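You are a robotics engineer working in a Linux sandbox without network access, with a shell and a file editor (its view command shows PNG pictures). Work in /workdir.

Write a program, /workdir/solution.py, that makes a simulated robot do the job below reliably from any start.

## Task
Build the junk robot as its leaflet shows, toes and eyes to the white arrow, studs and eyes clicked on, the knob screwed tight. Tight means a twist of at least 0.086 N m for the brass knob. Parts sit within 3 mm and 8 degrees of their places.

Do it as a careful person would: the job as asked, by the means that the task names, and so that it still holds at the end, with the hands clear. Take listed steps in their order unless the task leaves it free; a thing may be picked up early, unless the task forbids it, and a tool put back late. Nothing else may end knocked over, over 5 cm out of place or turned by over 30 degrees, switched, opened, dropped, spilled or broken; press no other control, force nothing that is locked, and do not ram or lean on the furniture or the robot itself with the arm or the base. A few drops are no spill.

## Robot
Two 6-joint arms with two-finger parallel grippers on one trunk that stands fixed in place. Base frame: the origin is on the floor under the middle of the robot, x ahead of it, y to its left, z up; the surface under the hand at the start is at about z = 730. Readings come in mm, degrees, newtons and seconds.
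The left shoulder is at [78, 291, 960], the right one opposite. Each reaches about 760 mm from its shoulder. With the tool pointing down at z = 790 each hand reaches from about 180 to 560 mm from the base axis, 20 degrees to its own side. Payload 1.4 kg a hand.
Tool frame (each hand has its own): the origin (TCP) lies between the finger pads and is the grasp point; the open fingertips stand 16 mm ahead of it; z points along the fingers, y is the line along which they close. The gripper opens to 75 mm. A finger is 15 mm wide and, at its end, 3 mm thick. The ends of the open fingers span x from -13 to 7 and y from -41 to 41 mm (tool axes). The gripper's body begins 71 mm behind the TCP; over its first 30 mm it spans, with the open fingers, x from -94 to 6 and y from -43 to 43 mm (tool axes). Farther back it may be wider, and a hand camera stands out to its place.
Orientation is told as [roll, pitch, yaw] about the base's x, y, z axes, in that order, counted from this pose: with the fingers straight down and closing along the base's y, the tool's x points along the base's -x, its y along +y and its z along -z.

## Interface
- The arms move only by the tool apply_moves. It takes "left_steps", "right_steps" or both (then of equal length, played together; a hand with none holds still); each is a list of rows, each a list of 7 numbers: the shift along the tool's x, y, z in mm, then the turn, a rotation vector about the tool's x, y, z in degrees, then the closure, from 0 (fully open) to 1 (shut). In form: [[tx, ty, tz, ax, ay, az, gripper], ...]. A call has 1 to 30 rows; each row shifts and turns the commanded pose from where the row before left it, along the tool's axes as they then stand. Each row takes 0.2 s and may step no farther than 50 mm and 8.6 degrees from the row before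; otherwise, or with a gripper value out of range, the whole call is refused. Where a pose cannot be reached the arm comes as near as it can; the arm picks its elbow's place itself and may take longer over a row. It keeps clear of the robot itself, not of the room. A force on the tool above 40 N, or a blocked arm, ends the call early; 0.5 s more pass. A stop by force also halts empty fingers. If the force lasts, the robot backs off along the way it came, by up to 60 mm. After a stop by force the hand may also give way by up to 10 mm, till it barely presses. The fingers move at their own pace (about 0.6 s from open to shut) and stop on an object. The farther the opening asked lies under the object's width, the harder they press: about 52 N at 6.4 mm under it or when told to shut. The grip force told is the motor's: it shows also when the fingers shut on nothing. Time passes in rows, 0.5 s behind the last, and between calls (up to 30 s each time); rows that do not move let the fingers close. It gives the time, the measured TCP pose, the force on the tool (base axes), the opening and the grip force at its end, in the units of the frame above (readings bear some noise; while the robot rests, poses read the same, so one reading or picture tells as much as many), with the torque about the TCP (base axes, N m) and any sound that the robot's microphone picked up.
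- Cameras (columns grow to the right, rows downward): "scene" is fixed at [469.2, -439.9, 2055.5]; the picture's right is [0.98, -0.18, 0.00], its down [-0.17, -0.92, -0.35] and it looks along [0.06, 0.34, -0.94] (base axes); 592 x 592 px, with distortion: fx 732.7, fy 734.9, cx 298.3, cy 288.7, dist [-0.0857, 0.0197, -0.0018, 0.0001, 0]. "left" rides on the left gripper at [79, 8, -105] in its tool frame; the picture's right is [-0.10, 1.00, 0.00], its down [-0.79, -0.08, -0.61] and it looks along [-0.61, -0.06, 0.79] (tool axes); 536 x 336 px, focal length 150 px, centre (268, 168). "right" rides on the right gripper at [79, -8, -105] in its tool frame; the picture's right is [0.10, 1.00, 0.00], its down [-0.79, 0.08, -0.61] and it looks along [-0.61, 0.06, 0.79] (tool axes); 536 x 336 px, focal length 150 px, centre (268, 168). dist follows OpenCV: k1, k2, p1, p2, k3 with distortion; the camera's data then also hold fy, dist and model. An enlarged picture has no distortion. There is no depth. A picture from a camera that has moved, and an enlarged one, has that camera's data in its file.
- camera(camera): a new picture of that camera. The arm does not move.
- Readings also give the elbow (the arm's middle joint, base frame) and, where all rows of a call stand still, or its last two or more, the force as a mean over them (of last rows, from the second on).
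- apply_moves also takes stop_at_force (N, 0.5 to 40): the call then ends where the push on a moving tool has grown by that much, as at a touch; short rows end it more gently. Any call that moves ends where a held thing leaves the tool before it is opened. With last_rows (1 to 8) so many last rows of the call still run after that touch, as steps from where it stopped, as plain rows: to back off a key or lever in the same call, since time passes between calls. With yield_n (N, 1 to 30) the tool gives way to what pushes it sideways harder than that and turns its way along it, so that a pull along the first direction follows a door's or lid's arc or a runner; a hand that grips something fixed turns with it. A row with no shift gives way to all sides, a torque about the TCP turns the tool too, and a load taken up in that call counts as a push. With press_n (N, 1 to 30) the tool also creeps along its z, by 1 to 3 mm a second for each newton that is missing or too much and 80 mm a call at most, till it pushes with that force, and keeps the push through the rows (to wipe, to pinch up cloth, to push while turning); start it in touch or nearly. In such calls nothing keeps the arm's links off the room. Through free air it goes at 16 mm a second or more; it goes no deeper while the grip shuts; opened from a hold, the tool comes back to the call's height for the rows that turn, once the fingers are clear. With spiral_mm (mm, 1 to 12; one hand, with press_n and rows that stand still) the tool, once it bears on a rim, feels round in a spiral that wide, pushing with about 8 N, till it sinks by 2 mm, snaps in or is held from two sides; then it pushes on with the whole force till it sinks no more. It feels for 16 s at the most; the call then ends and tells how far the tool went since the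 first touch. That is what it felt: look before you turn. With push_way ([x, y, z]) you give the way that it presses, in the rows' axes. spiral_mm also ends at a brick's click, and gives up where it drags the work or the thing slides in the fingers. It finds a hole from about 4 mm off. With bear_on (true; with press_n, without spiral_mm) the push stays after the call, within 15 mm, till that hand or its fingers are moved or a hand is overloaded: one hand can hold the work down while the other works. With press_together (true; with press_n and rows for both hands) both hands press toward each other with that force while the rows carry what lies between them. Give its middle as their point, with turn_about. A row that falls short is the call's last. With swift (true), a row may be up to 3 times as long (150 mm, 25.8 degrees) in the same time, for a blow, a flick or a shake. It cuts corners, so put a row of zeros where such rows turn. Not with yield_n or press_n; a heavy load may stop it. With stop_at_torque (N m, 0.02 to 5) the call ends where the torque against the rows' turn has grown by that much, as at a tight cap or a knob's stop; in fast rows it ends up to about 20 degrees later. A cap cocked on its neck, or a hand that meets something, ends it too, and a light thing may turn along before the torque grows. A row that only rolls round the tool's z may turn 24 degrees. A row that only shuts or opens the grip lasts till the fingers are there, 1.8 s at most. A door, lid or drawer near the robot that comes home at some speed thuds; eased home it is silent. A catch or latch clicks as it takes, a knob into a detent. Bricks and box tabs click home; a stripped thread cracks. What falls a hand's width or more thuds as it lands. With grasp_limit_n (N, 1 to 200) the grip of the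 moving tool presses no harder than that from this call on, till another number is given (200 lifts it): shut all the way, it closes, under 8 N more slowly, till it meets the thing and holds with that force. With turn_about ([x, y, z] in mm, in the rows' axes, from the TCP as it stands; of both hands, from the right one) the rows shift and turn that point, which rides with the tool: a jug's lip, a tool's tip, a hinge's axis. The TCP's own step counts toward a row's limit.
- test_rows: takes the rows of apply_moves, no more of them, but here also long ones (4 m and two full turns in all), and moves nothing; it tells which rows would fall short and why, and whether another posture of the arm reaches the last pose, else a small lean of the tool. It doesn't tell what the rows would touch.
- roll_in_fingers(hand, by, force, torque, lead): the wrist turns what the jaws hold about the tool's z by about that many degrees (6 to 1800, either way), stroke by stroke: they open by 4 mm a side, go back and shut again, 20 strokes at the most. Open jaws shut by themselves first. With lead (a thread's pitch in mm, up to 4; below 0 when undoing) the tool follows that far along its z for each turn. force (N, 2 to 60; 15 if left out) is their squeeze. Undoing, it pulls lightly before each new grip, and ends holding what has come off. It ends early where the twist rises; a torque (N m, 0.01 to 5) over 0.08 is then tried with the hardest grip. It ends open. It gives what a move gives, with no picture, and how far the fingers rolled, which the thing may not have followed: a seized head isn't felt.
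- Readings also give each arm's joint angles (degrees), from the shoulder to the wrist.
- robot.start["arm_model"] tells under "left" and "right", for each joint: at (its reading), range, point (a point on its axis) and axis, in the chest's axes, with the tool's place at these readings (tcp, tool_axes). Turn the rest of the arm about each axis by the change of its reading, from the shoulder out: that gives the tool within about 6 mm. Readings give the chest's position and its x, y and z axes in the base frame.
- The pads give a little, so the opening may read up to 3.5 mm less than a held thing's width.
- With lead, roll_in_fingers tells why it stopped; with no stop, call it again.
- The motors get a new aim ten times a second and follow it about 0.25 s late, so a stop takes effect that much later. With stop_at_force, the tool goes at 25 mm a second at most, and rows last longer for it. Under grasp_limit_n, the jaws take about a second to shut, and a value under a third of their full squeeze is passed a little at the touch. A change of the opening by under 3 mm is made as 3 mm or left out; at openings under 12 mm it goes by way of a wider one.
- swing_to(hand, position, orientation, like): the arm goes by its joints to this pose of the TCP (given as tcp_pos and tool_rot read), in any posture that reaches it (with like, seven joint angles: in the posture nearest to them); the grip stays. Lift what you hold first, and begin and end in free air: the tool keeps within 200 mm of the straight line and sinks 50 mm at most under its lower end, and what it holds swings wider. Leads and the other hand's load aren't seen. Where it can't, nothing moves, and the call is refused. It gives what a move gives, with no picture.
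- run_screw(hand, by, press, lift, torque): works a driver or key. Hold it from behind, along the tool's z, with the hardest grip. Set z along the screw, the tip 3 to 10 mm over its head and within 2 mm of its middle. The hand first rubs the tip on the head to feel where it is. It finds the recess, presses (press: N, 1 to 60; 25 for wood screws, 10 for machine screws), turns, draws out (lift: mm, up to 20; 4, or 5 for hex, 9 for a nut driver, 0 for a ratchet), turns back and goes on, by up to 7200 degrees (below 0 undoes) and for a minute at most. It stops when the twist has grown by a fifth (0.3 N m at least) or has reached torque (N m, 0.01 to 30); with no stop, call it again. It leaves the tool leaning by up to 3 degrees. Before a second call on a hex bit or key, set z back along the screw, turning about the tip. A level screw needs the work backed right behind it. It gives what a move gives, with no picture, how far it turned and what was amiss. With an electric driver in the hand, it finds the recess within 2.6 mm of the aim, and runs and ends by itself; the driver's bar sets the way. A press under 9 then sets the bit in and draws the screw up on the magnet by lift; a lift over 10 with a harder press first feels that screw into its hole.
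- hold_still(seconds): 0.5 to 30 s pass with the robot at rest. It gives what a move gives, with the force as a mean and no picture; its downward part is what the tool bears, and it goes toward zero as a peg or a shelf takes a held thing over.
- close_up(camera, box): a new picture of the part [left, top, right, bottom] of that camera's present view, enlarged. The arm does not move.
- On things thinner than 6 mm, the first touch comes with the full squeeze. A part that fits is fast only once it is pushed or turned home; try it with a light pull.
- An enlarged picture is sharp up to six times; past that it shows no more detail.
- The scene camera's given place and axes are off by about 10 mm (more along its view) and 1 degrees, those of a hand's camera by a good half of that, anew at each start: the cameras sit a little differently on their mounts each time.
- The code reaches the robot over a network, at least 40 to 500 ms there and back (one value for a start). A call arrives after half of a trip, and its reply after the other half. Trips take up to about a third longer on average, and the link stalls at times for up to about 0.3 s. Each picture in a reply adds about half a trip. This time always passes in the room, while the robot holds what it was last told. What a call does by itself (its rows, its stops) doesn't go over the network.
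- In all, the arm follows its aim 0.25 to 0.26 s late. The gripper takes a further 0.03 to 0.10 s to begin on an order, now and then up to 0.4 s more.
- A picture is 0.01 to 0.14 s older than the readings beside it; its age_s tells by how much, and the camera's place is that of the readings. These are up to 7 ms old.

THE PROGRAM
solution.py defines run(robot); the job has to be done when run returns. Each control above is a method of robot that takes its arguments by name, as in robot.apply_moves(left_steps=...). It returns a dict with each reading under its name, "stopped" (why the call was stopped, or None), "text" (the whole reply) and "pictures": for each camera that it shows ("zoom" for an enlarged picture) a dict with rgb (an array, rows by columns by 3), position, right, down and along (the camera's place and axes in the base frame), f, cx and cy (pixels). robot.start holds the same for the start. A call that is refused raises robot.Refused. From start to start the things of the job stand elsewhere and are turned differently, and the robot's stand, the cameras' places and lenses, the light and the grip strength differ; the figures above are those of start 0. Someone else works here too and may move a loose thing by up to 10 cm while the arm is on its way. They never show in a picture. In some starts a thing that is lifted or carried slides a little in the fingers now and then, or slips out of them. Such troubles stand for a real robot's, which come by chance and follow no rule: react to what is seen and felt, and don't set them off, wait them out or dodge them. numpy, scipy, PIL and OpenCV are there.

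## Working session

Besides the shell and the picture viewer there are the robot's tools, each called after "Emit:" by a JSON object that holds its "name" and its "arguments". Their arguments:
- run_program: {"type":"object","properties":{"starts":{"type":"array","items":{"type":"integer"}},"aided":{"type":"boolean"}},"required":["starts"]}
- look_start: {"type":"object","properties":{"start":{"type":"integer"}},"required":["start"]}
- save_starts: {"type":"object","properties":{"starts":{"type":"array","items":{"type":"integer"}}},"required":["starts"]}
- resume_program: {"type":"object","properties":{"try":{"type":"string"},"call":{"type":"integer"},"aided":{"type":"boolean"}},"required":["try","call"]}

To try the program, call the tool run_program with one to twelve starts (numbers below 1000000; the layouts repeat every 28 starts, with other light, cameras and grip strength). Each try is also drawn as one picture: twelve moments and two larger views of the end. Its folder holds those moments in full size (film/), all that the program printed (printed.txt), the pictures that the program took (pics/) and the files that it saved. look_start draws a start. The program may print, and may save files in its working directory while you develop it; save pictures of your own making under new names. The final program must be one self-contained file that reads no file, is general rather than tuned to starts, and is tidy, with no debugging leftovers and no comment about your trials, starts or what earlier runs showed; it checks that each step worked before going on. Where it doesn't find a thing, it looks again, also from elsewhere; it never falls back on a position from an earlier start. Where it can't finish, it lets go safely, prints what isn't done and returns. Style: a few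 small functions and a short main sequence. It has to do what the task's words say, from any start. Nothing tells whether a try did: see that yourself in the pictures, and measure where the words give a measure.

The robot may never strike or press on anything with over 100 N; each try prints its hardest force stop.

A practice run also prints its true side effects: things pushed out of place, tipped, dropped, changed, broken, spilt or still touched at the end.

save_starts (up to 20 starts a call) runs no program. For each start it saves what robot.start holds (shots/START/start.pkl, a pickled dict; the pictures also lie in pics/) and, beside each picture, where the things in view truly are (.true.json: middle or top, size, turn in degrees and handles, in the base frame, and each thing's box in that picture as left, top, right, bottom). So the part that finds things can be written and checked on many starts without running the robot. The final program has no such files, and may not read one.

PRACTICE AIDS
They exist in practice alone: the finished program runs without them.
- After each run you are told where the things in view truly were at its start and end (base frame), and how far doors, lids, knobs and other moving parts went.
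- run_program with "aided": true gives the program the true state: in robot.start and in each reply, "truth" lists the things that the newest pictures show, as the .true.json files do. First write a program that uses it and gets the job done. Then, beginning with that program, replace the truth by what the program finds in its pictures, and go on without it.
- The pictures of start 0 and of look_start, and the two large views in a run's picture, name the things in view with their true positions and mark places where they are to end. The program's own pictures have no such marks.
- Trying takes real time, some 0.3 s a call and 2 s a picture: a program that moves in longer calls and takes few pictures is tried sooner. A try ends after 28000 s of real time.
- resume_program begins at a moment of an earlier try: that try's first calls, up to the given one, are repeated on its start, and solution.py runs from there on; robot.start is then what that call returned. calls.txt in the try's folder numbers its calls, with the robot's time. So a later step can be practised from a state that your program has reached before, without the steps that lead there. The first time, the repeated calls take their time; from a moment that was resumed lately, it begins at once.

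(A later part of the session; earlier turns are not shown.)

Emit:
{"name": "run_program", "arguments": {"starts": [197,200,204,178,212,186,187,188,190,192,193]}}

```text
start 197: the program ran to its end; ended at 2953 s after 1622 calls; force stops 0; side effects: none; picture: runs/040_start197/film.png
truly, at the start (base frame, mm): iron stand middle [456.0, 103.0, 791.0], turned -45.0 degrees; copper shoe middle [550.0, 166.0, 748.0], turned 138.0 degrees; red cotton reel middle [238.0, 90.0, 758.0], turned 51.0 degrees; china bead middle [478.0, -51.0, 749.0], turned 33.0 degrees; copper shoe middle [327.0, -57.0, 747.0], turned 157.0 degrees; red cotton reel middle [495.0, 208.0, 758.0], turned -95.0 degrees; china bead middle [342.0, 83.0, 749.0], turned 34.0 degrees; tea tin middle [357.0, 313.0, 824.0], turned 129.0 degrees; spring arm middle [633.0, 27.0, 748.0], turned -45.0 degrees; spring arm middle [668.0, -8.0, 748.0], turned -45.0 degrees; red cog middle [262.0, 189.0, 748.0], turned 113.0 degrees; collar cog middle [411.0, 209.0, 748.0], turned 57.0 degrees; spice tin middle [589.0, 77.0, 760.0], turned -45.0 degrees; bell dome middle [299.0, 245.0, 753.0], turned -45.0 degrees; blue bead middle [255.0, 7.0, 740.0], turned 158.0 degrees; shoulder stud middle [384.0, 32.0, 748.0], turned 15.0 degrees
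truly, at the end (base frame, mm): iron stand middle [463.0, 114.0, 791.0], turned -52.0 degrees; copper shoe middle [466.0, 93.0, 764.0], turned -51.0 degrees; red cotton reel middle [475.0, 99.0, 786.0], turned 95.0 degrees; china bead middle [475.0, 99.0, 809.0], turned 43.0 degrees; copper shoe middle [442.0, 123.0, 764.0], turned -54.0 degrees; red cotton reel middle [451.0, 129.0, 786.0], turned -138.0 degrees; china bead middle [451.0, 129.0, 809.0], turned 22.0 degrees; tea tin middle [458.0, 110.0, 898.0], turned -54.0 degrees; spring arm middle [438.0, 149.0, 831.0], turned -144.0 degrees; spring arm middle [488.0, 79.0, 831.0], turned 36.0 degrees; red cog middle [441.0, 97.0, 857.0], turned 126.0 degrees; collar cog middle [463.0, 114.0, 892.0], turned 105.0 degrees; spice tin middle [461.0, 112.0, 916.0], turned -54.0 degrees; bell dome middle [463.0, 114.0, 945.0], turned -6.0 degrees; blue bead middle [464.0, 114.0, 963.0], turned -85.0 degrees; shoulder stud middle [446.0, 137.0, 892.0], turned 159.0 degrees
#777 left arm falls short; #885 collar cog is not between fingers
done 27 cpu 384 real 4633 MB 217

start 200: the program ran to its end; ended at 3294 s after 1948 calls; force stops 0; side effects: none; picture: runs/040_start200/film.png
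truly, at the start (base frame, mm): iron stand middle [437.0, 185.0, 791.0], turned -132.0 degrees; copper shoe middle [416.0, -75.0, 747.0], turned 129.0 degrees; red cotton reel middle [262.0, 177.0, 758.0], turned -144.0 degrees; china bead middle [355.0, 119.0, 749.0], turned 2.0 degrees; copper shoe middle [437.0, -5.0, 748.0], turned 80.0 degrees; red cotton reel middle [294.0, 75.0, 758.0], turned -126.0 degrees; china bead middle [578.0, 39.0, 749.0], turned -60.0 degrees; tea tin middle [382.0, 351.0, 824.0], turned -45.0 degrees; spring arm middle [649.0, 3.0, 744.0], turned -82.0 degrees; spring arm middle [525.0, 94.0, 748.0], turned -130.0 degrees; red cog middle [459.0, 66.0, 748.0], turned -134.0 degrees; collar cog middle [356.0, 264.0, 748.0], turned -45.0 degrees; spice tin middle [589.0, 148.0, 760.0], turned -45.0 degrees; bell dome middle [299.0, 316.0, 753.0], turned -45.0 degrees; blue bead middle [268.0, 243.0, 749.0], turned -134.0 degrees; shoulder stud middle [198.0, 219.0, 748.0], turned -45.0 degrees
truly, at the end (base frame, mm): iron stand middle [444.0, 173.0, 791.0], turned -114.0 degrees; copper shoe middle [441.0, 195.0, 764.0], turned -113.0 degrees; red cotton reel middle [437.0, 155.0, 786.0], turned -107.0 degrees; china bead middle [452.0, 191.0, 809.0], turned 40.0 degrees; copper shoe middle [426.0, 160.0, 764.0], turned -114.0 degrees; red cotton reel middle [452.0, 191.0, 786.0], turned -73.0 degrees; china bead middle [437.0, 156.0, 809.0], turned -21.0 degrees; tea tin middle [438.0, 176.0, 898.0], turned -115.0 degrees; spring arm middle [426.0, 134.0, 831.0], turned -25.0 degrees; spring arm middle [463.0, 213.0, 831.0], turned 155.0 degrees; red cog middle [419.0, 185.0, 857.0], turned -115.0 degrees; collar cog middle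 [444.0, 173.0, 892.0], turned -89.0 degrees; spice tin middle [441.0, 175.0, 916.0], turned -114.0 degrees; bell dome middle [445.0, 173.0, 945.0], turned -82.0 degrees; blue bead middle [444.0, 173.0, 963.0], turned -100.0 degrees; shoulder stud middle [432.0, 147.0, 892.0], turned -99.0 degrees
#616 left arm falls short; #1135 left arm falls short; #1255 eye cannot be seated as it is held; #1314 eye has slipped; #1357 eye cannot be seated as it is held; #1400 eye cannot be seated as it is held; #1587 eye is out of reach; #1599 eye is out of reach; #1609 eye is out of reach; #1609 GAVE UP eye
done 26 cpu 405 real 4872 MB 236

start 204: the program ran to its end; ended at 3103 s after 1678 calls; force stops 0; side effects: none; picture: runs/040_start204/film.png
truly, at the start (base frame, mm): iron stand middle [456.0, 103.0, 791.0], turned -45.0 degrees; copper shoe middle [596.0, -12.0, 748.0], turned -66.0 degrees; red cotton reel middle [484.0, -17.0, 758.0], turned -71.0 degrees; china bead middle [233.0, 29.0, 741.0], turned -29.0 degrees; copper shoe middle [488.0, -184.0, 748.0], turned 78.0 degrees; red cotton reel middle [363.0, 138.0, 758.0], turned -157.0 degrees; china bead middle [512.0, -54.0, 749.0], turned 154.0 degrees; tea tin middle [382.0, 280.0, 824.0], turned -45.0 degrees; spring arm middle [591.0, -103.0, 748.0], turned 108.0 degrees; spring arm middle [722.0, 8.0, 744.0], turned -124.0 degrees; red cog middle [302.0, 80.0, 748.0], turned 153.0 degrees; collar cog middle [352.0, 212.0, 748.0], turned -76.0 degrees; spice tin middle [589.0, 77.0, 760.0], turned -45.0 degrees; bell dome middle [299.0, 245.0, 753.0], turned -45.0 degrees; blue bead middle [491.0, 199.0, 749.0], turned -60.0 degrees; shoulder stud middle [383.0, 22.0, 748.0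], turned 57.0 degrees
truly, at the end (base frame, mm): iron stand middle [451.0, 94.0, 791.0], turned 40.0 degrees; copper shoe middle [443.0, 73.0, 764.0], turned 38.0 degrees; red cotton reel middle [466.0, 106.0, 786.0], turned 15.0 degrees; china bead middle [466.0, 106.0, 809.0], turned -40.0 degrees; copper shoe middle [473.0, 98.0, 764.0], turned 41.0 degrees; red cotton reel middle [437.0, 81.0, 786.0], turned -73.0 degrees; tea tin middle [455.0, 88.0, 898.0], turned 38.0 degrees; spring arm middle [417.0, 67.0, 831.0], turned -52.0 degrees; spring arm middle [486.0, 121.0, 831.0], turned -52.0 degrees; red cog middle [468.0, 72.0, 857.0], turned -142.0 degrees; collar cog middle [451.0, 94.0, 892.0], turned -92.0 degrees; spice tin middle [453.0, 91.0, 916.0], turned 37.0 degrees; bell dome middle [451.0, 94.0, 945.0], turned -51.0 degrees; blue bead middle [451.0, 94.0, 963.0], turned -50.0 degrees; shoulder stud middle [428.0, 76.0, 892.0], turned 142.0 degrees; shoulder stud middle [474.0, 112.0, 892.0], turned 11.0 degrees
#464 left arm falls short; #490 china bead has slipped; #497 left arm would pass its limits; #673 spring arm does not lie as expected; #959 no spring arm is in sight; #1229 eye does not lie as expected
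done 27 cpu 386 real 5233 MB 284

start 178: the program ran to its end; ended at 3089 s after 1578 calls; force stops 0; side effects: none; picture: runs/040_start178/film.png
truly, at the start (base frame, mm): iron stand middle [456.0, 103.0, 791.0], turned -45.0 degrees; copper shoe middle [373.0, 44.0, 748.0], turned 22.0 degrees; red cotton reel middle [309.0, 138.0, 758.0], turned 15.0 degrees; china bead middle [527.0, 176.0, 749.0], turned 5.0 degrees; copper shoe middle [240.0, 23.0, 745.0], turned 125.0 degrees; red cotton reel middle [516.0, 33.0, 758.0], turned -35.0 degrees; china bead middle [591.0, -110.0, 749.0], turned -29.0 degrees; tea tin middle [382.0, 280.0, 824.0], turned -45.0 degrees; spring arm middle [633.0, 27.0, 748.0], turned -45.0 degrees; spring arm middle [667.0, -45.0, 744.0], turned 22.0 degrees; red cog middle [341.0, -58.0, 748.0], turned 152.0 degrees; collar cog middle [474.0, 238.0, 748.0], turned -48.0 degrees; spice tin middle [589.0, 77.0, 760.0], turned -45.0 degrees; bell dome middle [299.0, 245.0, 753.0], turned -45.0 degrees; blue bead middle [423.0, -52.0, 749.0], turned -84.0 degrees; shoulder stud middle [238.0, 86.0, 748.0], turned -53.0 degrees
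truly, at the end (base frame, mm): iron stand middle [449.0, 105.0, 791.0], turned -41.0 degrees; copper shoe middle [428.0, 109.0, 764.0], turned -41.0 degrees; red cotton reel middle [435.0, 118.0, 786.0], turned 16.0 degrees; china bead middle [435.0, 118.0, 809.0], turned -7.0 degrees; copper shoe middle [457.0, 84.0, 764.0], turned -40.0 degrees; red cotton reel middle [464.0, 93.0, 786.0], turned -31.0 degrees; china bead middle [464.0, 93.0, 809.0], turned -5.0 degrees; tea tin middle [444.0, 100.0, 898.0], turned -42.0 degrees; spring arm middle [481.0, 76.0, 831.0], turned 48.0 degrees; spring arm middle [418.0, 135.0, 831.0], turned -132.0 degrees; red cog middle [430.0, 85.0, 857.0], turned 138.0 degrees; collar cog middle [449.0, 106.0, 892.0], turned -72.0 degrees; spice tin middle [446.0, 103.0, 916.0], turned -43.0 degrees; bell dome middle [449.0, 105.0, 945.0], turned -27.0 degrees; blue bead middle [449.0, 106.0, 963.0], turned -68.0 degrees; shoulder stud middle [428.0, 125.0, 892.0], turned 82.0 degrees
#206 left arm falls short
done 27 cpu 336 real 4769 MB 247

start 212: the program ran to its end; ended at 2837 s after 1639 calls; force stops 0; side effects: none; picture: runs/040_start212/film.png
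truly, at the start (base frame, mm): iron stand middle [421.0, 138.0, 791.0], turned -45.0 degrees; copper shoe middle [317.0, 94.0, 748.0], turned -78.0 degrees; red cotton reel middle [214.0, 98.0, 758.0], turned 45.0 degrees; china bead middle [298.0, 11.0, 749.0], turned -5.0 degrees; copper shoe middle [495.0, -154.0, 745.0], turned -124.0 degrees; red cotton reel middle [228.0, 233.0, 758.0], turned -64.0 degrees; china bead middle [237.0, 177.0, 749.0], turned 12.0 degrees; tea tin middle [346.0, 315.0, 824.0], turned -45.0 degrees; spring arm middle [597.0, 63.0, 748.0], turned -45.0 degrees; spring arm middle [633.0, 27.0, 748.0], turned -45.0 degrees; red cog middle [497.0, 56.0, 748.0], turned 18.0 degrees; collar cog middle [448.0, 30.0, 748.0], turned -46.0 degrees; spice tin middle [554.0, 113.0, 760.0], turned -45.0 degrees; bell dome middle [264.0, 281.0, 753.0], turned -45.0 degrees; blue bead middle [314.0, 232.0, 749.0], turned 29.0 degrees; shoulder stud middle [344.0, 20.0, 748.0], turned -18.0 degrees
truly, at the end (base frame, mm): iron stand middle [430.0, 135.0, 791.0], turned 52.0 degrees; copper shoe middle [450.0, 143.0, 764.0], turned 52.0 degrees; red cotton reel middle [441.0, 150.0, 786.0], turned 82.0 degrees; china bead middle [418.0, 120.0, 809.0], turned 117.0 degrees; copper shoe middle [426.0, 113.0, 764.0], turned 51.0 degrees; red cotton reel middle [418.0, 120.0, 786.0], turned 72.0 degrees; china bead middle [441.0, 150.0, 809.0], turned 151.0 degrees; tea tin middle [435.0, 130.0, 898.0], turned 50.0 degrees; spring arm middle [402.0, 101.0, 831.0], turned -40.0 degrees; spring arm middle [457.0, 168.0, 831.0], turned 140.0 degrees; red cog middle [451.0, 116.0, 857.0], turned -130.0 degrees; collar cog middle [430.0, 134.0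, 892.0], turned -69.0 degrees; spice tin middle [432.0, 133.0, 916.0], turned 51.0 degrees; bell dome middle [429.0, 135.0, 945.0], turned 4.0 degrees; blue bead middle [429.0, 135.0, 963.0], turned 18.0 degrees; shoulder stud middle [411.0, 112.0, 892.0], turned -134.0 degrees
#1386 left arm would pass its limits
done 27 cpu 475 real 4834 MB 302

start 186: the program ran to its end; ended at 2937 s after 1533 calls; force stops 0; side effects: none; picture: runs/040_start186/film.png
truly, at the start (base frame, mm): iron stand middle [448.0, 118.0, 791.0], turned -44.0 degrees; copper shoe middle [338.0, 70.0, 748.0], turned -18.0 degrees; red cotton reel middle [352.0, 9.0, 758.0], turned -179.0 degrees; china bead middle [509.0, 193.0, 749.0], turned 149.0 degrees; copper shoe middle [296.0, -29.0, 744.0], turned -90.0 degrees; red cotton reel middle [454.0, -12.0, 758.0], turned -139.0 degrees; china bead middle [457.0, -101.0, 749.0], turned -44.0 degrees; tea tin middle [409.0, 285.0, 824.0], turned -51.0 degrees; spring arm middle [625.0, 44.0, 748.0], turned -44.0 degrees; spring arm middle [535.0, -94.0, 748.0], turned -114.0 degrees; red cog middle [240.0, 128.0, 748.0], turned 66.0 degrees; collar cog middle [361.0, -76.0, 748.0], turned 148.0 degrees; spice tin middle [581.0, 94.0, 760.0], turned -44.0 degrees; bell dome middle [289.0, 259.0, 753.0], turned -44.0 degrees; blue bead middle [257.0, 39.0, 749.0], turned 117.0 degrees; shoulder stud middle [399.0, -52.0, 748.0], turned -167.0 degrees
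truly, at the end (base frame, mm): iron stand middle [446.0, 120.0, 791.0], turned -42.0 degrees; copper shoe middle [425.0, 124.0, 764.0], turned -41.0 degrees; red cotton reel middle [431.0, 133.0, 786.0], turned -160.0 degrees; china bead middle [431.0, 133.0, 809.0], turned 144.0 degrees; copper shoe middle [452.0, 99.0, 764.0], turned -41.0 degrees; red cotton reel middle [460.0, 107.0, 786.0], turned -124.0 degrees; china bead middle [460.0, 107.0, 809.0], turned -24.0 degrees; tea tin middle [441.0, 114.0, 898.0], turned -44.0 degrees; spring arm middle [477.0, 89.0, 831.0], turned 46.0 degrees; spring arm middle [415.0, 149.0, 831.0], turned -134.0 degrees; red cog middle [427.0, 99.0, 857.0], turned -44.0 degrees; collar cog middle [446.0, 119.0, 892.0], turned 168.0 degrees; spice tin middle [444.0, 117.0, 916.0], turned -45.0 degrees; bell dome middle [446.0, 120.0, 945.0], turned -26.0 degrees; blue bead middle [446.0, 119.0, 963.0], turned 142.0 degrees; shoulder stud middle [425.0, 139.0, 892.0], turned -164.0 degrees
#1230 brass knob does not lie as expected; #1266 brass knob has slipped; #1277 brass knob does not lie as expected
done 27 cpu 364 real 4582 MB 218

start 187: the program ran to its end; ended at 2743 s after 1633 calls; force stops 0; side effects: none; picture: runs/040_start187/film.png
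truly, at the start (base frame, mm): iron stand middle [442.0, 114.0, 791.0], turned -149.0 degrees; copper shoe middle [248.0, 39.0, 748.0], turned -8.0 degrees; red cotton reel middle [504.0, -57.0, 758.0], turned 19.0 degrees; china bead middle [298.0, 74.0, 749.0], turned -131.0 degrees; copper shoe middle [342.0, -81.0, 744.0], turned -42.0 degrees; red cotton reel middle [440.0, -160.0, 758.0], turned -65.0 degrees; china bead middle [404.0, -122.0, 749.0], turned -142.0 degrees; tea tin middle [339.0, 332.0, 824.0], turned 156.0 degrees; spring arm middle [615.0, 7.0, 748.0], turned 161.0 degrees; spring arm middle [539.0, -130.0, 748.0], turned 17.0 degrees; red cog middle [499.0, 229.0, 748.0], turned 159.0 degrees; collar cog middle [326.0, 163.0, 748.0], turned -33.0 degrees; spice tin middle [589.0, 77.0, 760.0], turned -45.0 degrees; bell dome middle [299.0, 245.0, 753.0], turned -45.0 degrees; blue bead middle [214.0, 252.0, 737.0], turned 60.0 degrees; shoulder stud middle [443.0, -81.0, 748.0], turned -54.0 degrees
truly, at the end (base frame, mm): iron stand middle [450.0, 106.0, 791.0], turned -36.0 degrees; copper shoe middle [428.0, 109.0, 764.0], turned -36.0 degrees; red cotton reel middle [435.0, 118.0, 786.0], turned 133.0 degrees; china bead middle [434.0, 118.0, 809.0], turned 12.0 degrees; copper shoe middle [459.0, 87.0, 764.0], turned -36.0 degrees; red cotton reel middle [466.0, 95.0, 786.0], turned 79.0 degrees; china bead middle [466.0, 95.0, 809.0], turned 1.0 degrees; tea tin middle [446.0, 101.0, 898.0], turned -38.0 degrees; spring arm middle [416.0, 133.0, 831.0], turned -128.0 degrees; spring arm middle [484.0, 80.0, 831.0], turned 52.0 degrees; red cog middle [432.0, 83.0, 857.0], turned -38.0 degrees; collar cog middle [450.0, 107.0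, 892.0], turned 4.0 degrees; spice tin middle [448.0, 104.0, 916.0], turned -37.0 degrees; bell dome middle [450.0, 106.0, 945.0], turned -24.0 degrees; blue bead middle [450.0, 107.0, 963.0], turned -23.0 degrees; shoulder stud middle [427.0, 124.0, 892.0], turned 28.0 degrees
#953 stopped in row 6 (right hand): held thing left t; #1365 brass knob cannot be seated as it is held
done 27 cpu 317 real 4160 MB 268

start 188: the program ran to its end; ended at 3268 s after 1860 calls; force stops 0; side effects: none; picture: runs/040_start188/film.png
truly, at the start (base frame, mm): iron stand middle [456.0, 103.0, 791.0], turned -45.0 degrees; copper shoe middle [424.0, -148.0, 748.0], turned -35.0 degrees; red cotton reel middle [330.0, 192.0, 758.0], turned -77.0 degrees; china bead middle [287.0, 6.0, 749.0], turned 6.0 degrees; copper shoe middle [344.0, -65.0, 748.0], turned 112.0 degrees; red cotton reel middle [328.0, 55.0, 758.0], turned 31.0 degrees; china bead middle [373.0, -114.0, 740.0], turned 99.0 degrees; tea tin middle [382.0, 280.0, 824.0], turned -45.0 degrees; spring arm middle [638.0, 47.0, 748.0], turned 131.0 degrees; spring arm middle [672.0, -30.0, 745.0], turned 71.0 degrees; red cog middle [507.0, -53.0, 748.0], turned 64.0 degrees; collar cog middle [525.0, 4.0, 748.0], turned -26.0 degrees; spice tin middle [589.0, 77.0, 760.0], turned -45.0 degrees; bell dome middle [299.0, 245.0, 753.0], turned -45.0 degrees; blue bead middle [252.0, 189.0, 749.0], turned -45.0 degrees; shoulder stud middle [393.0, 168.0, 748.0], turned 84.0 degrees
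truly, at the end (base frame, mm): iron stand middle [454.0, 106.0, 791.0], turned -40.0 degrees; copper shoe middle [432.0, 110.0, 764.0], turned -42.0 degrees; red cotton reel middle [469.0, 93.0, 786.0], turned -77.0 degrees; china bead middle [439.0, 118.0, 809.0], turned 38.0 degrees; copper shoe middle [462.0, 85.0, 764.0], turned -38.0 degrees; red cotton reel middle [439.0, 118.0, 786.0], turned 48.0 degrees; china bead middle [469.0, 93.0, 809.0], turned -153.0 degrees; tea tin middle [449.0, 101.0, 898.0], turned -42.0 degrees; spring arm middle [422.0, 135.0, 831.0], turned -132.0 degrees; spring arm middle [486.0, 78.0, 831.0], turned 48.0 degrees; red cog middle [435.0, 85.0, 857.0], turned -42.0 degrees; collar cog middle [454.0, 106.0, 892.0], turned -62.0 degrees; spice tin middle [451.0, 104.0, 916.0], turned -44.0 degrees; bell dome middle [454.0, 106.0, 945.0], turned -12.0 degrees; blue bead middle [454.0, 106.0, 963.0], turned 18.0 degrees; shoulder stud middle [432.0, 125.0, 892.0], turned 88.0 degrees
#527 left arm would pass its limits; #713 shoulder stud has slipped; #868 shoulder stud does not go onto its peg; #1323 collar cog does not show on its peg; #1608 brass knob does not lie as expected
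done 27 cpu 453 real 5358 MB 283

start 190: the program ran to its end; ended at 4664 s after 2248 calls; force stops 0; side effects: none; picture: runs/040_start190/film.png
truly, at the start (base frame, mm): iron stand middle [491.0, 209.0, 791.0], turned -45.0 degrees; copper shoe middle [611.0, 68.0, 748.0], turned 112.0 degrees; red cotton reel middle [491.0, 80.0, 758.0], turned -57.0 degrees; china bead middle [378.0, 148.0, 749.0], turned 178.0 degrees; copper shoe middle [429.0, -2.0, 748.0], turned 4.0 degrees; red cotton reel middle [593.0, -9.0, 758.0], turned -74.0 degrees; china bead middle [296.0, 179.0, 749.0], turned -138.0 degrees; tea tin middle [417.0, 386.0, 824.0], turned -45.0 degrees; spring arm middle [569.0, 125.0, 748.0], turned -62.0 degrees; spring arm middle [708.0, 85.0, 746.0], turned 173.0 degrees; red cog middle [320.0, 105.0, 748.0], turned -40.0 degrees; collar cog middle [501.0, 331.0, 748.0], turned 52.0 degrees; spice tin middle [625.0, 183.0, 760.0], turned -45.0 degrees; bell dome middle [334.0, 351.0, 753.0], turned -45.0 degrees; blue bead middle [276.0, 143.0, 749.0], turned 10.0 degrees; shoulder stud middle [390.0, 474.0, 736.0], turned 123.0 degrees
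truly, at the end (base frame, mm): iron stand middle [496.0, 211.0, 791.0], turned -108.0 degrees; copper shoe middle [479.0, 196.0, 764.0], turned -107.0 degrees; red cotton reel middle [501.0, 229.0, 786.0], turned -93.0 degrees; china bead middle [501.0, 230.0, 809.0], turned 144.0 degrees; copper shoe middle [491.0, 233.0, 764.0], turned -111.0 degrees; red cotton reel middle [490.0, 193.0, 786.0], turned -62.0 degrees; china bead middle [489.0, 193.0, 809.0], turned -172.0 degrees; tea tin middle [489.0, 213.0, 898.0], turned -110.0 degrees; spring arm middle [510.0, 252.0, 831.0], turned 160.0 degrees; spring arm middle [480.0, 170.0, 831.0], turned -20.0 degrees; red cog middle [469.0, 220.0, 857.0], turned -110.0 degrees; collar cog middle [496.0, 211.0, 892.0], turned 22.0 degrees; spice tin middle [493.0, 212.0, 916.0], turned -110.0 degrees; bell dome middle [496.0, 211.0, 945.0], turned -79.0 degrees; blue bead middle [496.0, 211.0, 963.0], turned 63.0 degrees; shoulder stud middle [485.0, 184.0, 892.0], turned 162.0 degrees
#1077 spring arm cannot be seated as it is held; #1111 spring arm cannot be seated as it is held; #1146 spring arm cannot be seated as it is held; #1301 spring arm is out of reach; #1313 spring arm is out of reach; #1324 spring arm is out of reach; #1335 spring arm is out of reach; #1346 spring arm is out of reach
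done 27 cpu 527 real 6959 MB 233

start 192: the program ran to its end; ended at 3728 s after 1953 calls; force stops 0; side effects: none; picture: runs/040_start192/film.png
truly, at the start (base frame, mm): iron stand middle [421.0, 209.0, 791.0], turned -45.0 degrees; copper shoe middle [249.0, 187.0, 748.0], turned -35.0 degrees; red cotton reel middle [518.0, -17.0, 758.0], turned -130.0 degrees; china bead middle [276.0, 247.0, 749.0], turned -85.0 degrees; copper shoe middle [580.0, 30.0, 748.0], turned 170.0 degrees; red cotton reel middle [380.0, 105.0, 758.0], turned 165.0 degrees; china bead middle [334.0, 59.0, 749.0], turned -80.0 degrees; tea tin middle [346.0, 386.0, 824.0], turned -45.0 degrees; spring arm middle [518.0, 115.0, 748.0], turned -134.0 degrees; spring arm middle [633.0, 98.0, 748.0], turned -45.0 degrees; red cog middle [532.0, 252.0, 748.0], turned -31.0 degrees; collar cog middle [456.0, 320.0, 748.0], turned -141.0 degrees; spice tin middle [554.0, 183.0, 760.0], turned -45.0 degrees; bell dome middle [264.0, 351.0, 753.0], turned -45.0 degrees; blue bead middle [250.0, 110.0, 749.0], turned 125.0 degrees; shoulder stud middle [318.0, 165.0, 748.0], turned -107.0 degrees
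truly, at the end (base frame, mm): iron stand middle [434.0, 198.0, 791.0], turned 41.0 degrees; copper shoe middle [427.0, 177.0, 764.0], turned 40.0 degrees; red cotton reel middle [449.0, 211.0, 786.0], turned 35.0 degrees; china bead middle [449.0, 211.0, 809.0], turned -51.0 degrees; copper shoe middle [456.0, 202.0, 764.0], turned 43.0 degrees; red cotton reel middle [420.0, 185.0, 786.0], turned -104.0 degrees; china bead middle [420.0, 185.0, 809.0], turned 22.0 degrees; tea tin middle [439.0, 193.0, 898.0], turned 40.0 degrees; spring arm middle [401.0, 171.0, 831.0], turned -50.0 degrees; spring arm middle [468.0, 226.0, 831.0], turned 130.0 degrees; red cog middle [453.0, 177.0, 857.0], turned 40.0 degrees; collar cog middle [434.0, 199.0, 892.0], turned -168.0 degrees; spice tin middle [437.0, 196.0, 916.0], turned 40.0 degrees; bell dome middle [434.0, 199.0, 945.0], turned -7.0 degrees; blue bead middle [434.0, 199.0, 963.0], turned 168.0 degrees; shoulder stud middle [457.0, 217.0, 892.0], turned -95.0 degrees
#452 china bead has been moved; #1140 eye does not show on its peg; #1669 stopped in row 26 (left hand): held thing left t; #1719 stopped in row 27 (left hand): held thing left t; #1755 stopped in row 30 (left hand): held thing left t; #1790 stopped in row 30 (left hand): held thing left t
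done 27 cpu 534 real 6504 MB 224

start 193: the program ran to its end; ended at 2987 s after 1758 calls; force stops 0; side effects: none; picture: runs/040_start193/film.png
truly, at the start (base frame, mm): iron stand middle [445.0, 128.0, 791.0], turned 49.0 degrees; copper shoe middle [285.0, 60.0, 748.0], turned -122.0 degrees; red cotton reel middle [341.0, -121.0, 743.0], turned 129.0 degrees; china bead middle [335.0, 106.0, 749.0], turned 119.0 degrees; copper shoe middle [394.0, 8.0, 748.0], turned 71.0 degrees; red cotton reel middle [434.0, -38.0, 758.0], turned 109.0 degrees; china bead middle [554.0, -24.0, 749.0], turned 31.0 degrees; tea tin middle [382.0, 280.0, 824.0], turned -45.0 degrees; spring arm middle [633.0, 27.0, 748.0], turned -45.0 degrees; spring arm middle [621.0, -36.0, 748.0], turned 127.0 degrees; red cog middle [517.0, 211.0, 748.0], turned -68.0 degrees; collar cog middle [583.0, 150.0, 748.0], turned 134.0 degrees; spice tin middle [589.0, 77.0, 760.0], turned -45.0 degrees; bell dome middle [299.0, 245.0, 753.0], turned -45.0 degrees; blue bead middle [476.0, -69.0, 749.0], turned -6.0 degrees; shoulder stud middle [233.0, 45.0, 748.0], turned 150.0 degrees
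truly, at the end (base frame, mm): iron stand middle [433.0, 129.0, 791.0], turned 48.0 degrees; copper shoe middle [454.0, 136.0, 764.0], turned 47.0 degrees; red cotton reel middle [446.0, 144.0, 786.0], turned -133.0 degrees; china bead middle [421.0, 115.0, 809.0], turned 136.0 degrees; copper shoe middle [429.0, 108.0, 764.0], turned 48.0 degrees; red cotton reel middle [421.0, 115.0, 786.0], turned 128.0 degrees; china bead middle [446.0, 144.0, 809.0], turned 47.0 degrees; tea tin middle [438.0, 124.0, 898.0], turned 46.0 degrees; spring arm middle [403.0, 98.0, 831.0], turned -44.0 degrees; spring arm middle [464.0, 160.0, 831.0], turned 136.0 degrees; red cog middle [453.0, 109.0, 857.0], turned -134.0 degrees; collar cog middle [433.0, 129.0, 892.0], turned 149.0 degrees; spice tin middle [436.0, 127.0, 916.0], turned 46.0 degrees; bell dome middle [433.0, 129.0, 945.0], turned -44.0 degrees; blue bead middle [433.0, 129.0, 963.0], turned 7.0 degrees; shoulder stud middle [453.0, 150.0, 892.0], turned -77.0 degrees
#907 spring arm cannot be seated as it is held; #944 spring arm cannot be seated as it is held
done 27 cpu 383 real 4902 MB 288
```

View /workdir/runs/040_start197/film.png

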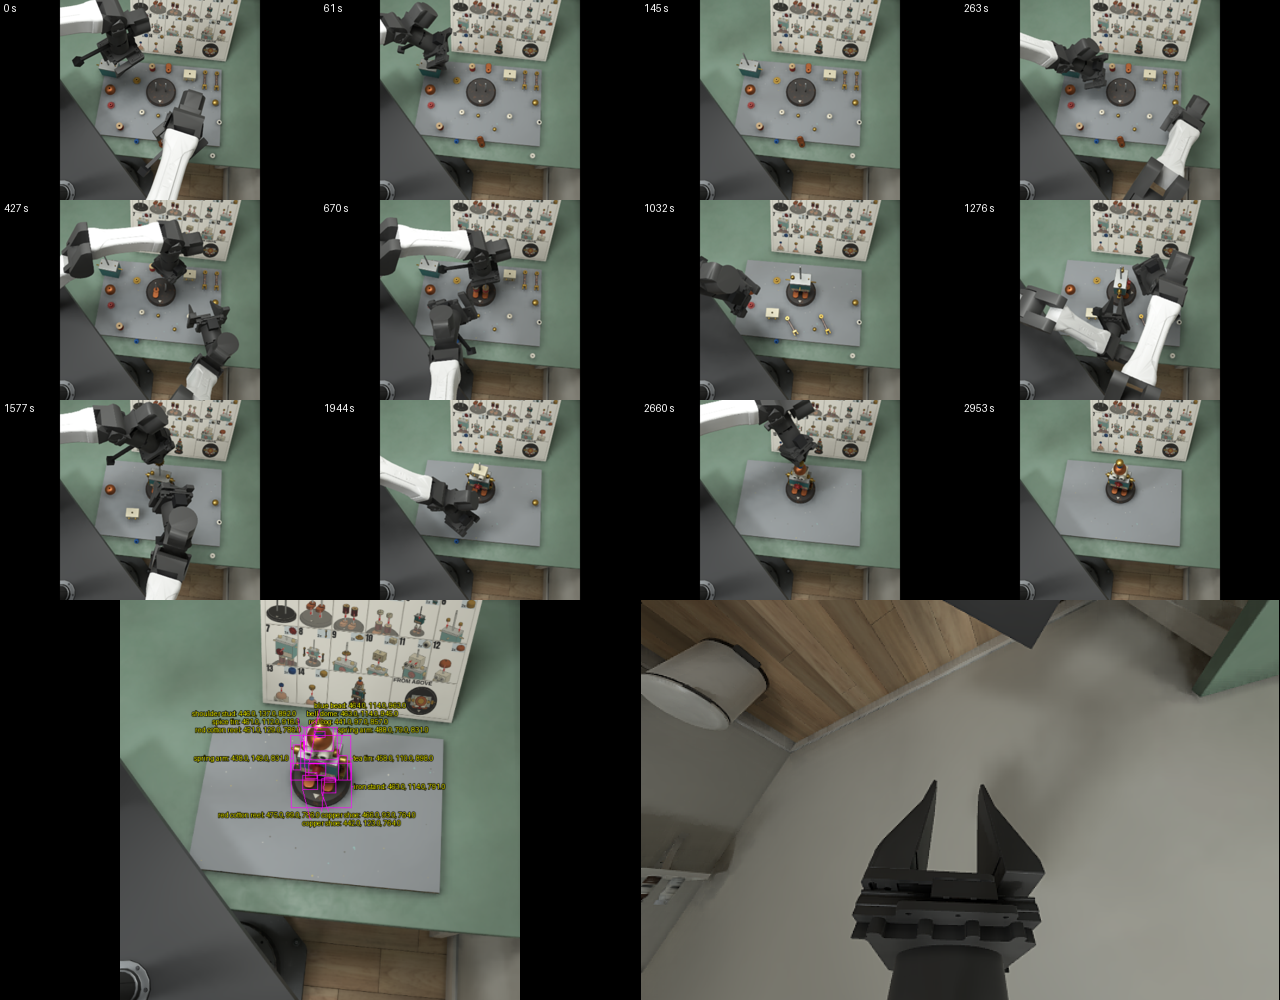

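```bash
cd /workdir/dev; grep -vE "trim|  marks|  tried" ../runs/040_start200/log.txt | awk -F'[# ]' '$2>=1135 && $2<=1612' | cut -c1-150
```

```text
#1135 !! Trying again: the left arm falls short
#1148   plan 9.0
#1148 take eye right lean -90.0 [217.94  97.31 739.31]
#1154   sees 0.58 0.54 [ 0.37  0.03  0.26  2.17 -2.56 -0.58]
#1156   sees 0.54 0.4 [-0.28  0.41  0.13 -0.02 -0.08  0.11]
#1158   gap 17.8 19 [ 0.7 -0.5  0.5]
#1160   hold 0.52 [-0.54  0.53  1.47 -0.12  0.62 -0.13]
#1164   hold 0.57 [-0.16 -0.01  0.22 -0.07  0.14 -0.  ]
#1165   laid [ 2.95 -0.37  0.43 -0.03 -0.3  -0.28] [ 1.9  1.1 -0.9]
#1177 gone eye [318.37  58.15 751.83]
#1189 found eye 0.53 [298.94  59.37 747.45] 180.0 False
#1195 examined eye 0.58 [298.94  58.77 746.74] [ 0.01 -0.6  -0.71]
#1195   plan 4.83
#1195 take eye left lean 157.5 [298.94  58.77 747.45]
#1199   sees 0.62 0.84 [-0.29 -0.19  0.    0.    0.   -1.51]
#1201   sees 0.55 0.9 [ 0.21 -0.04 -0.   -0.    0.    0.11]
#1217   gap 17.6 19 [-1.3  1.1 -0.2]
#1219   hold 0.61 [-0.26 -0.35  0.78 -0.79 -0.24 -0.36]
#1223   hold 0.6 [ 0.61  0.16 -1.47  0.88  0.69  0.38]
#1224   laid [-0.1  -0.07  1.41 -0.25  0.09 -0.05] [-0.1  0.3 -0.8]
#1243 examined eye 0.46 [470.29 -32.46 750.21] [-2.51  4.29 -1.91]
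#1243   plan 3.82
#1243 take eye right lean 82.5 [470.29 -32.46 750.21]
#1248   sees 0.48 0.82 [ 0.24  0.55  1.38 -0.65  0.34 -0.13]
#1250   sees 0.45 0.85 [-0.13  0.42 -0.07 -0.06 -0.18  0.18]
#1253   gap 17.8 19 [-1.2  0.3  0.5]
#1255   hold 0.38 [-1.4   0.91 -0.08  0.15  0.04 -0.29]
#1255   mounting inf None
#1255 !! Trying again: the eye cannot be seated as it is held
#1262   hold 0.31 [-3.17  0.48  3.8  -0.69 -0.32 -3.18]
#1263   laid [-0.51  1.83  0.23  0.23 -0.08  0.18] [-0.4  0.1 -0.3]
#1282 examined eye 0.46 [320.48  42.02 752.09] [-8.12 -0.71 -0.08]
#1282   plan 2.9
#1282 take eye right lean 82.5 [320.48  42.02 752.09]
#1287   sees 0.4 0.6 [-0.02 -0.23  0.77  0.8   0.2  -0.7 ]
#1289   sees 0.43 0.66 [ 0.49 -0.18 -0.08  0.25  0.01 -0.02]
#1291   gap 17.6 19 [1.9 2.3 0.3]
#1293   hold 0.3 [-0.17  0.04  0.24 -0.01 -0.13 -0.62]
#1293   mounting 2.76 0
#1298   hold 0.47 [-0.   -0.03  0.13  0.02  0.97  0.15]
#1302   work 0.52 [-2.94 -5.25 15.77] [-0.02 -0.04 -0.65] [-0.4 -0.7  0.4]
#1310   work 0.46 [-3.87 -0.15 12.47] [-0.18 -0.48 -0.14] [-0.1 -1.5  0.5]
#1314   hold 0.0 [ 0. -0.  0.  0.  0. -0.]
#1314 !! Trying again: the eye has slipped
#1323   hold 0.44 [-0.2  -0.21 -0.03  0.35 -2.    0.08]
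#1324   laid [ 0.34  1.09  0.96  0.1  -0.37  0.36] [-1.1 -1.2  0.3]
#1344 examined eye 0.49 [323.92  90.62 751.44] [ 1.36 -1.67 -0.55]
#1344   plan 3.63
#1344 take eye right lean 82.5 [323.92  90.62 751.44]
#1349   sees 0.5 0.83 [-0.28 -0.05  0.7  -0.26 -0.23  1.09]
#1351   sees 0.5 0.84 [-0.77  0.31 -0.24 -0.23 -0.16  0.09]
#1355   gap 17.6 19 [-0.6 -0.8 -0.3]
#1357   hold 0.4 [-0.73 -0.05 -1.02  0.36 -0.14 -0.02]
#1357   mounting inf None
#1357 !! Trying again: the eye cannot be seated as it is held
#1364   hold 0.37 [-0.15 -0.1  -1.49  0.52  7.38 -0.01]
#1365   laid [ 1.02  1.32  1.39  0.04 -0.59  0.12] [1.  1.1 1.2]
#1384 examined eye 0.65 [310.03  74.31 751.17] [-3.05  2.08 -0.92]
#1384   plan 3.67
#1384 take eye right lean 82.5 [310.03  74.31 751.17]
#1392   sees 0.51 0.82 [ 0.77 -0.19  1.71  1.42  1.39 -0.38]
#1394   sees 0.49 0.8 [-0.32  0.21 -0.05  0.33  0.35  0.24]
#1398   gap 17.8 19 [ 0.1 -0.3  0.9]
#1400   hold 0.35 [-1.99  0.29  2.05 -0.05  0.99  0.34]
#1400   mounting inf None
#1400 !! Trying again: the eye cannot be seated as it is held
#1407   hold 0.32 [-2.33  0.09  2.55  0.25 -3.34 -0.52]
#1408   laid [-0.05  0.74  0.48  0.09 -0.12  0.13] [-0.2 -0.9  0.6]
#1420 gone eye [310.53  56.93 752.06]
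#1433 found eye 0.53 [323.75  62.62 747.45] 180.0 False
#1440 examined eye 0.57 [323.98  62.66 746.49] [ 0.23  0.04 -0.96]
#1440   plan 4.83
#1440 take eye left lean -150.0 [323.98  62.66 747.45]
#1445   sees 0.52 0.9 [ 0.17 -0.27 -0.    0.   -0.    1.48]
#1447   sees 0.38 0.8 [-0.14 -0.15  0.    0.   -0.    0.15]
#1463   gap 17.8 19 [-0.3  0.  -0.9]
#1465   hold 0.41 [-0.44  0.   -0.32 -0.06  1.79  0.02]
#1470   hold 0.47 [ 0.9   0.1  -1.35 -0.37  0.18 -0.08]
#1471   laid [ 3.21  1.44  0.6   0.43 -0.28 -0.08] [ 0.5 -0.4 -0.3]
#1488 examined eye 0.52 [362.03 402.76 751.49] [ 2.67  7.32 -0.63]
#1488   plan 9.0
#1488 take bell dome left lean 0.0 [280.72 321.75 753.1 ]
#1493   sees 0.64 0.77 [ 0.36  0.11 -0.   -0.    0.    0.21]
#1495   sees 0.62 0.78 [ 0.23  0.16  0.   -0.    0.    0.17]
#1498   gap 42.1 44 [-3.  -0.4  1.2]
#1500   hold 0.61 [ 0.79 -0.03 -0.5  -0.19  0.55  0.17]
#1503   hold 0.62 [-0.03  0.09 -0.01 -0.25 -0.1  -0.03]
#1504   laid [ 1.55  0.16 -0.2  -0.1  -0.32 -0.18] [-2.1 -1.  -0.1]
#1507   sees 0.62 0.82 [ 0.55 -0.11 -0.    0.    0.    0.37]
#1507   plan 9.0
#1507 take bell dome left lean 0.0 [384.97 337.08 753.1 ]
#1512   sees 0.59 0.82 [-0.08 -0.13 -0.    0.    0.    0.48]
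#1514   sees 0.6 0.8 [ 0.15 -0.12  0.    0.    0.   -0.11]
#1516   gap 42.1 44 [0.1 0.3 0.2]
#1518   hold 0.61 [ 0.41 -0.01 -0.09 -0.29  0.29  0.16]
#1521   hold 0.61 [ 0.09 -0.07 -0.17  0.27 -0.1   0.26]
#1522   laid [-1.22 -0.32 -0.59  0.04  0.3  -0.04] [-0.7 -0.6 -0.5]
#1525   sees 0.63 0.82 [ 0.44 -0.02 -0.   -0.    0.    0.08]
#1525   plan 9.0
#1525 take bell dome left lean 0.0 [313.34 280.76 753.1 ]
#1530   sees 0.63 0.79 [-0.   -0.04 -0.   -0.    0.   -0.67]
#1532   sees 0.62 0.79 [ 0.15 -0.16 -0.   -0.    0.   -0.28]
#1538   gap 42.8 44 [-0.6 -0.5  0. ]
#1540   hold 0.61 [-0.16 -0.07 -0.24 -0.12  0.17  0.06]
#1545   hold 0.62 [-0.06  0.08  0.11 -0.26  0.01 -0.01]
#1546   laid [ 1.08 -0.32 -0.02 -0.16 -0.2  -0.1 ] [-1.1  0.2  0.4]
#1549   sees 0.62 0.79 [ 0.64  0.46 -0.    0.    0.    0.05]
#1549   plan 9.0
#1549 take blue bead left lean 0.0 [250.85 247.45 749.1 ]
#1555   sees 0.62 0.77 [-0.11  0.01 -0.    0.   -0.    1.03]
#1557   sees 0.48 0.72 [-0.33 -0.27  0.   -0.   -0.   -0.06]
#1559   gap 17.5 19 [ 0.1  0.2 -0.1]
#1561   hold 0.47 [ 0.73 -0.   -1.59  0.68 -0.87  1.29]
#1564   hold 0.53 [-0.89  0.07  0.94 -0.76 -1.05  0.14]
#1565   laid [ 0.15 -0.23  0.95  0.07 -0.16 -0.1 ] [-0.4 -1.1  0.7]
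#1568   sees 0.66 0.8 [ 0.44  0.04 -0.    0.   -0.    0.4 ]
#1568   plan 9.0
#1568 take blue bead left lean 0.0 [342.77 313.24 749.1 ]
#1573   sees 0.64 0.86 [-0.09  0.13 -0.    0.   -0.    0.01]
#1575   sees 0.54 0.86 [ 0.12 -0.12 -0.   -0.   -0.   -0.25]
#1577   gap 17.5 19 [ 0.7 -0.7  0.5]
#1579   hold 0.52 [-0.21  0.04 -0.97 -0.02 -1.67 -0.17]
#1583   hold 0.44 [ 0.22 -0.09 -0.5   0.55 -0.38  0.01]
#1584   laid [ 3.95 -1.88  4.46 -0.4  -0.73 -0.37] [-1.2  0.3 -0.5]
#1587   sees 0.64 0.77 [ 1.21  0.91  0.   -0.   -0.   -1.91]
#1587   plan 9.0
#1587 !! Trying again: the eye is out of reach
#1599   plan 9.0
#1599 !! Trying again: the eye is out of reach
#1609   plan 9.0
#1609 !! Trying again: the eye is out of reach
#1609 !! GAVE UP eye
#1609 == ckpt clock 2604 cpu 342 real 2998
#1609 ==== seat 13 spice tin
```

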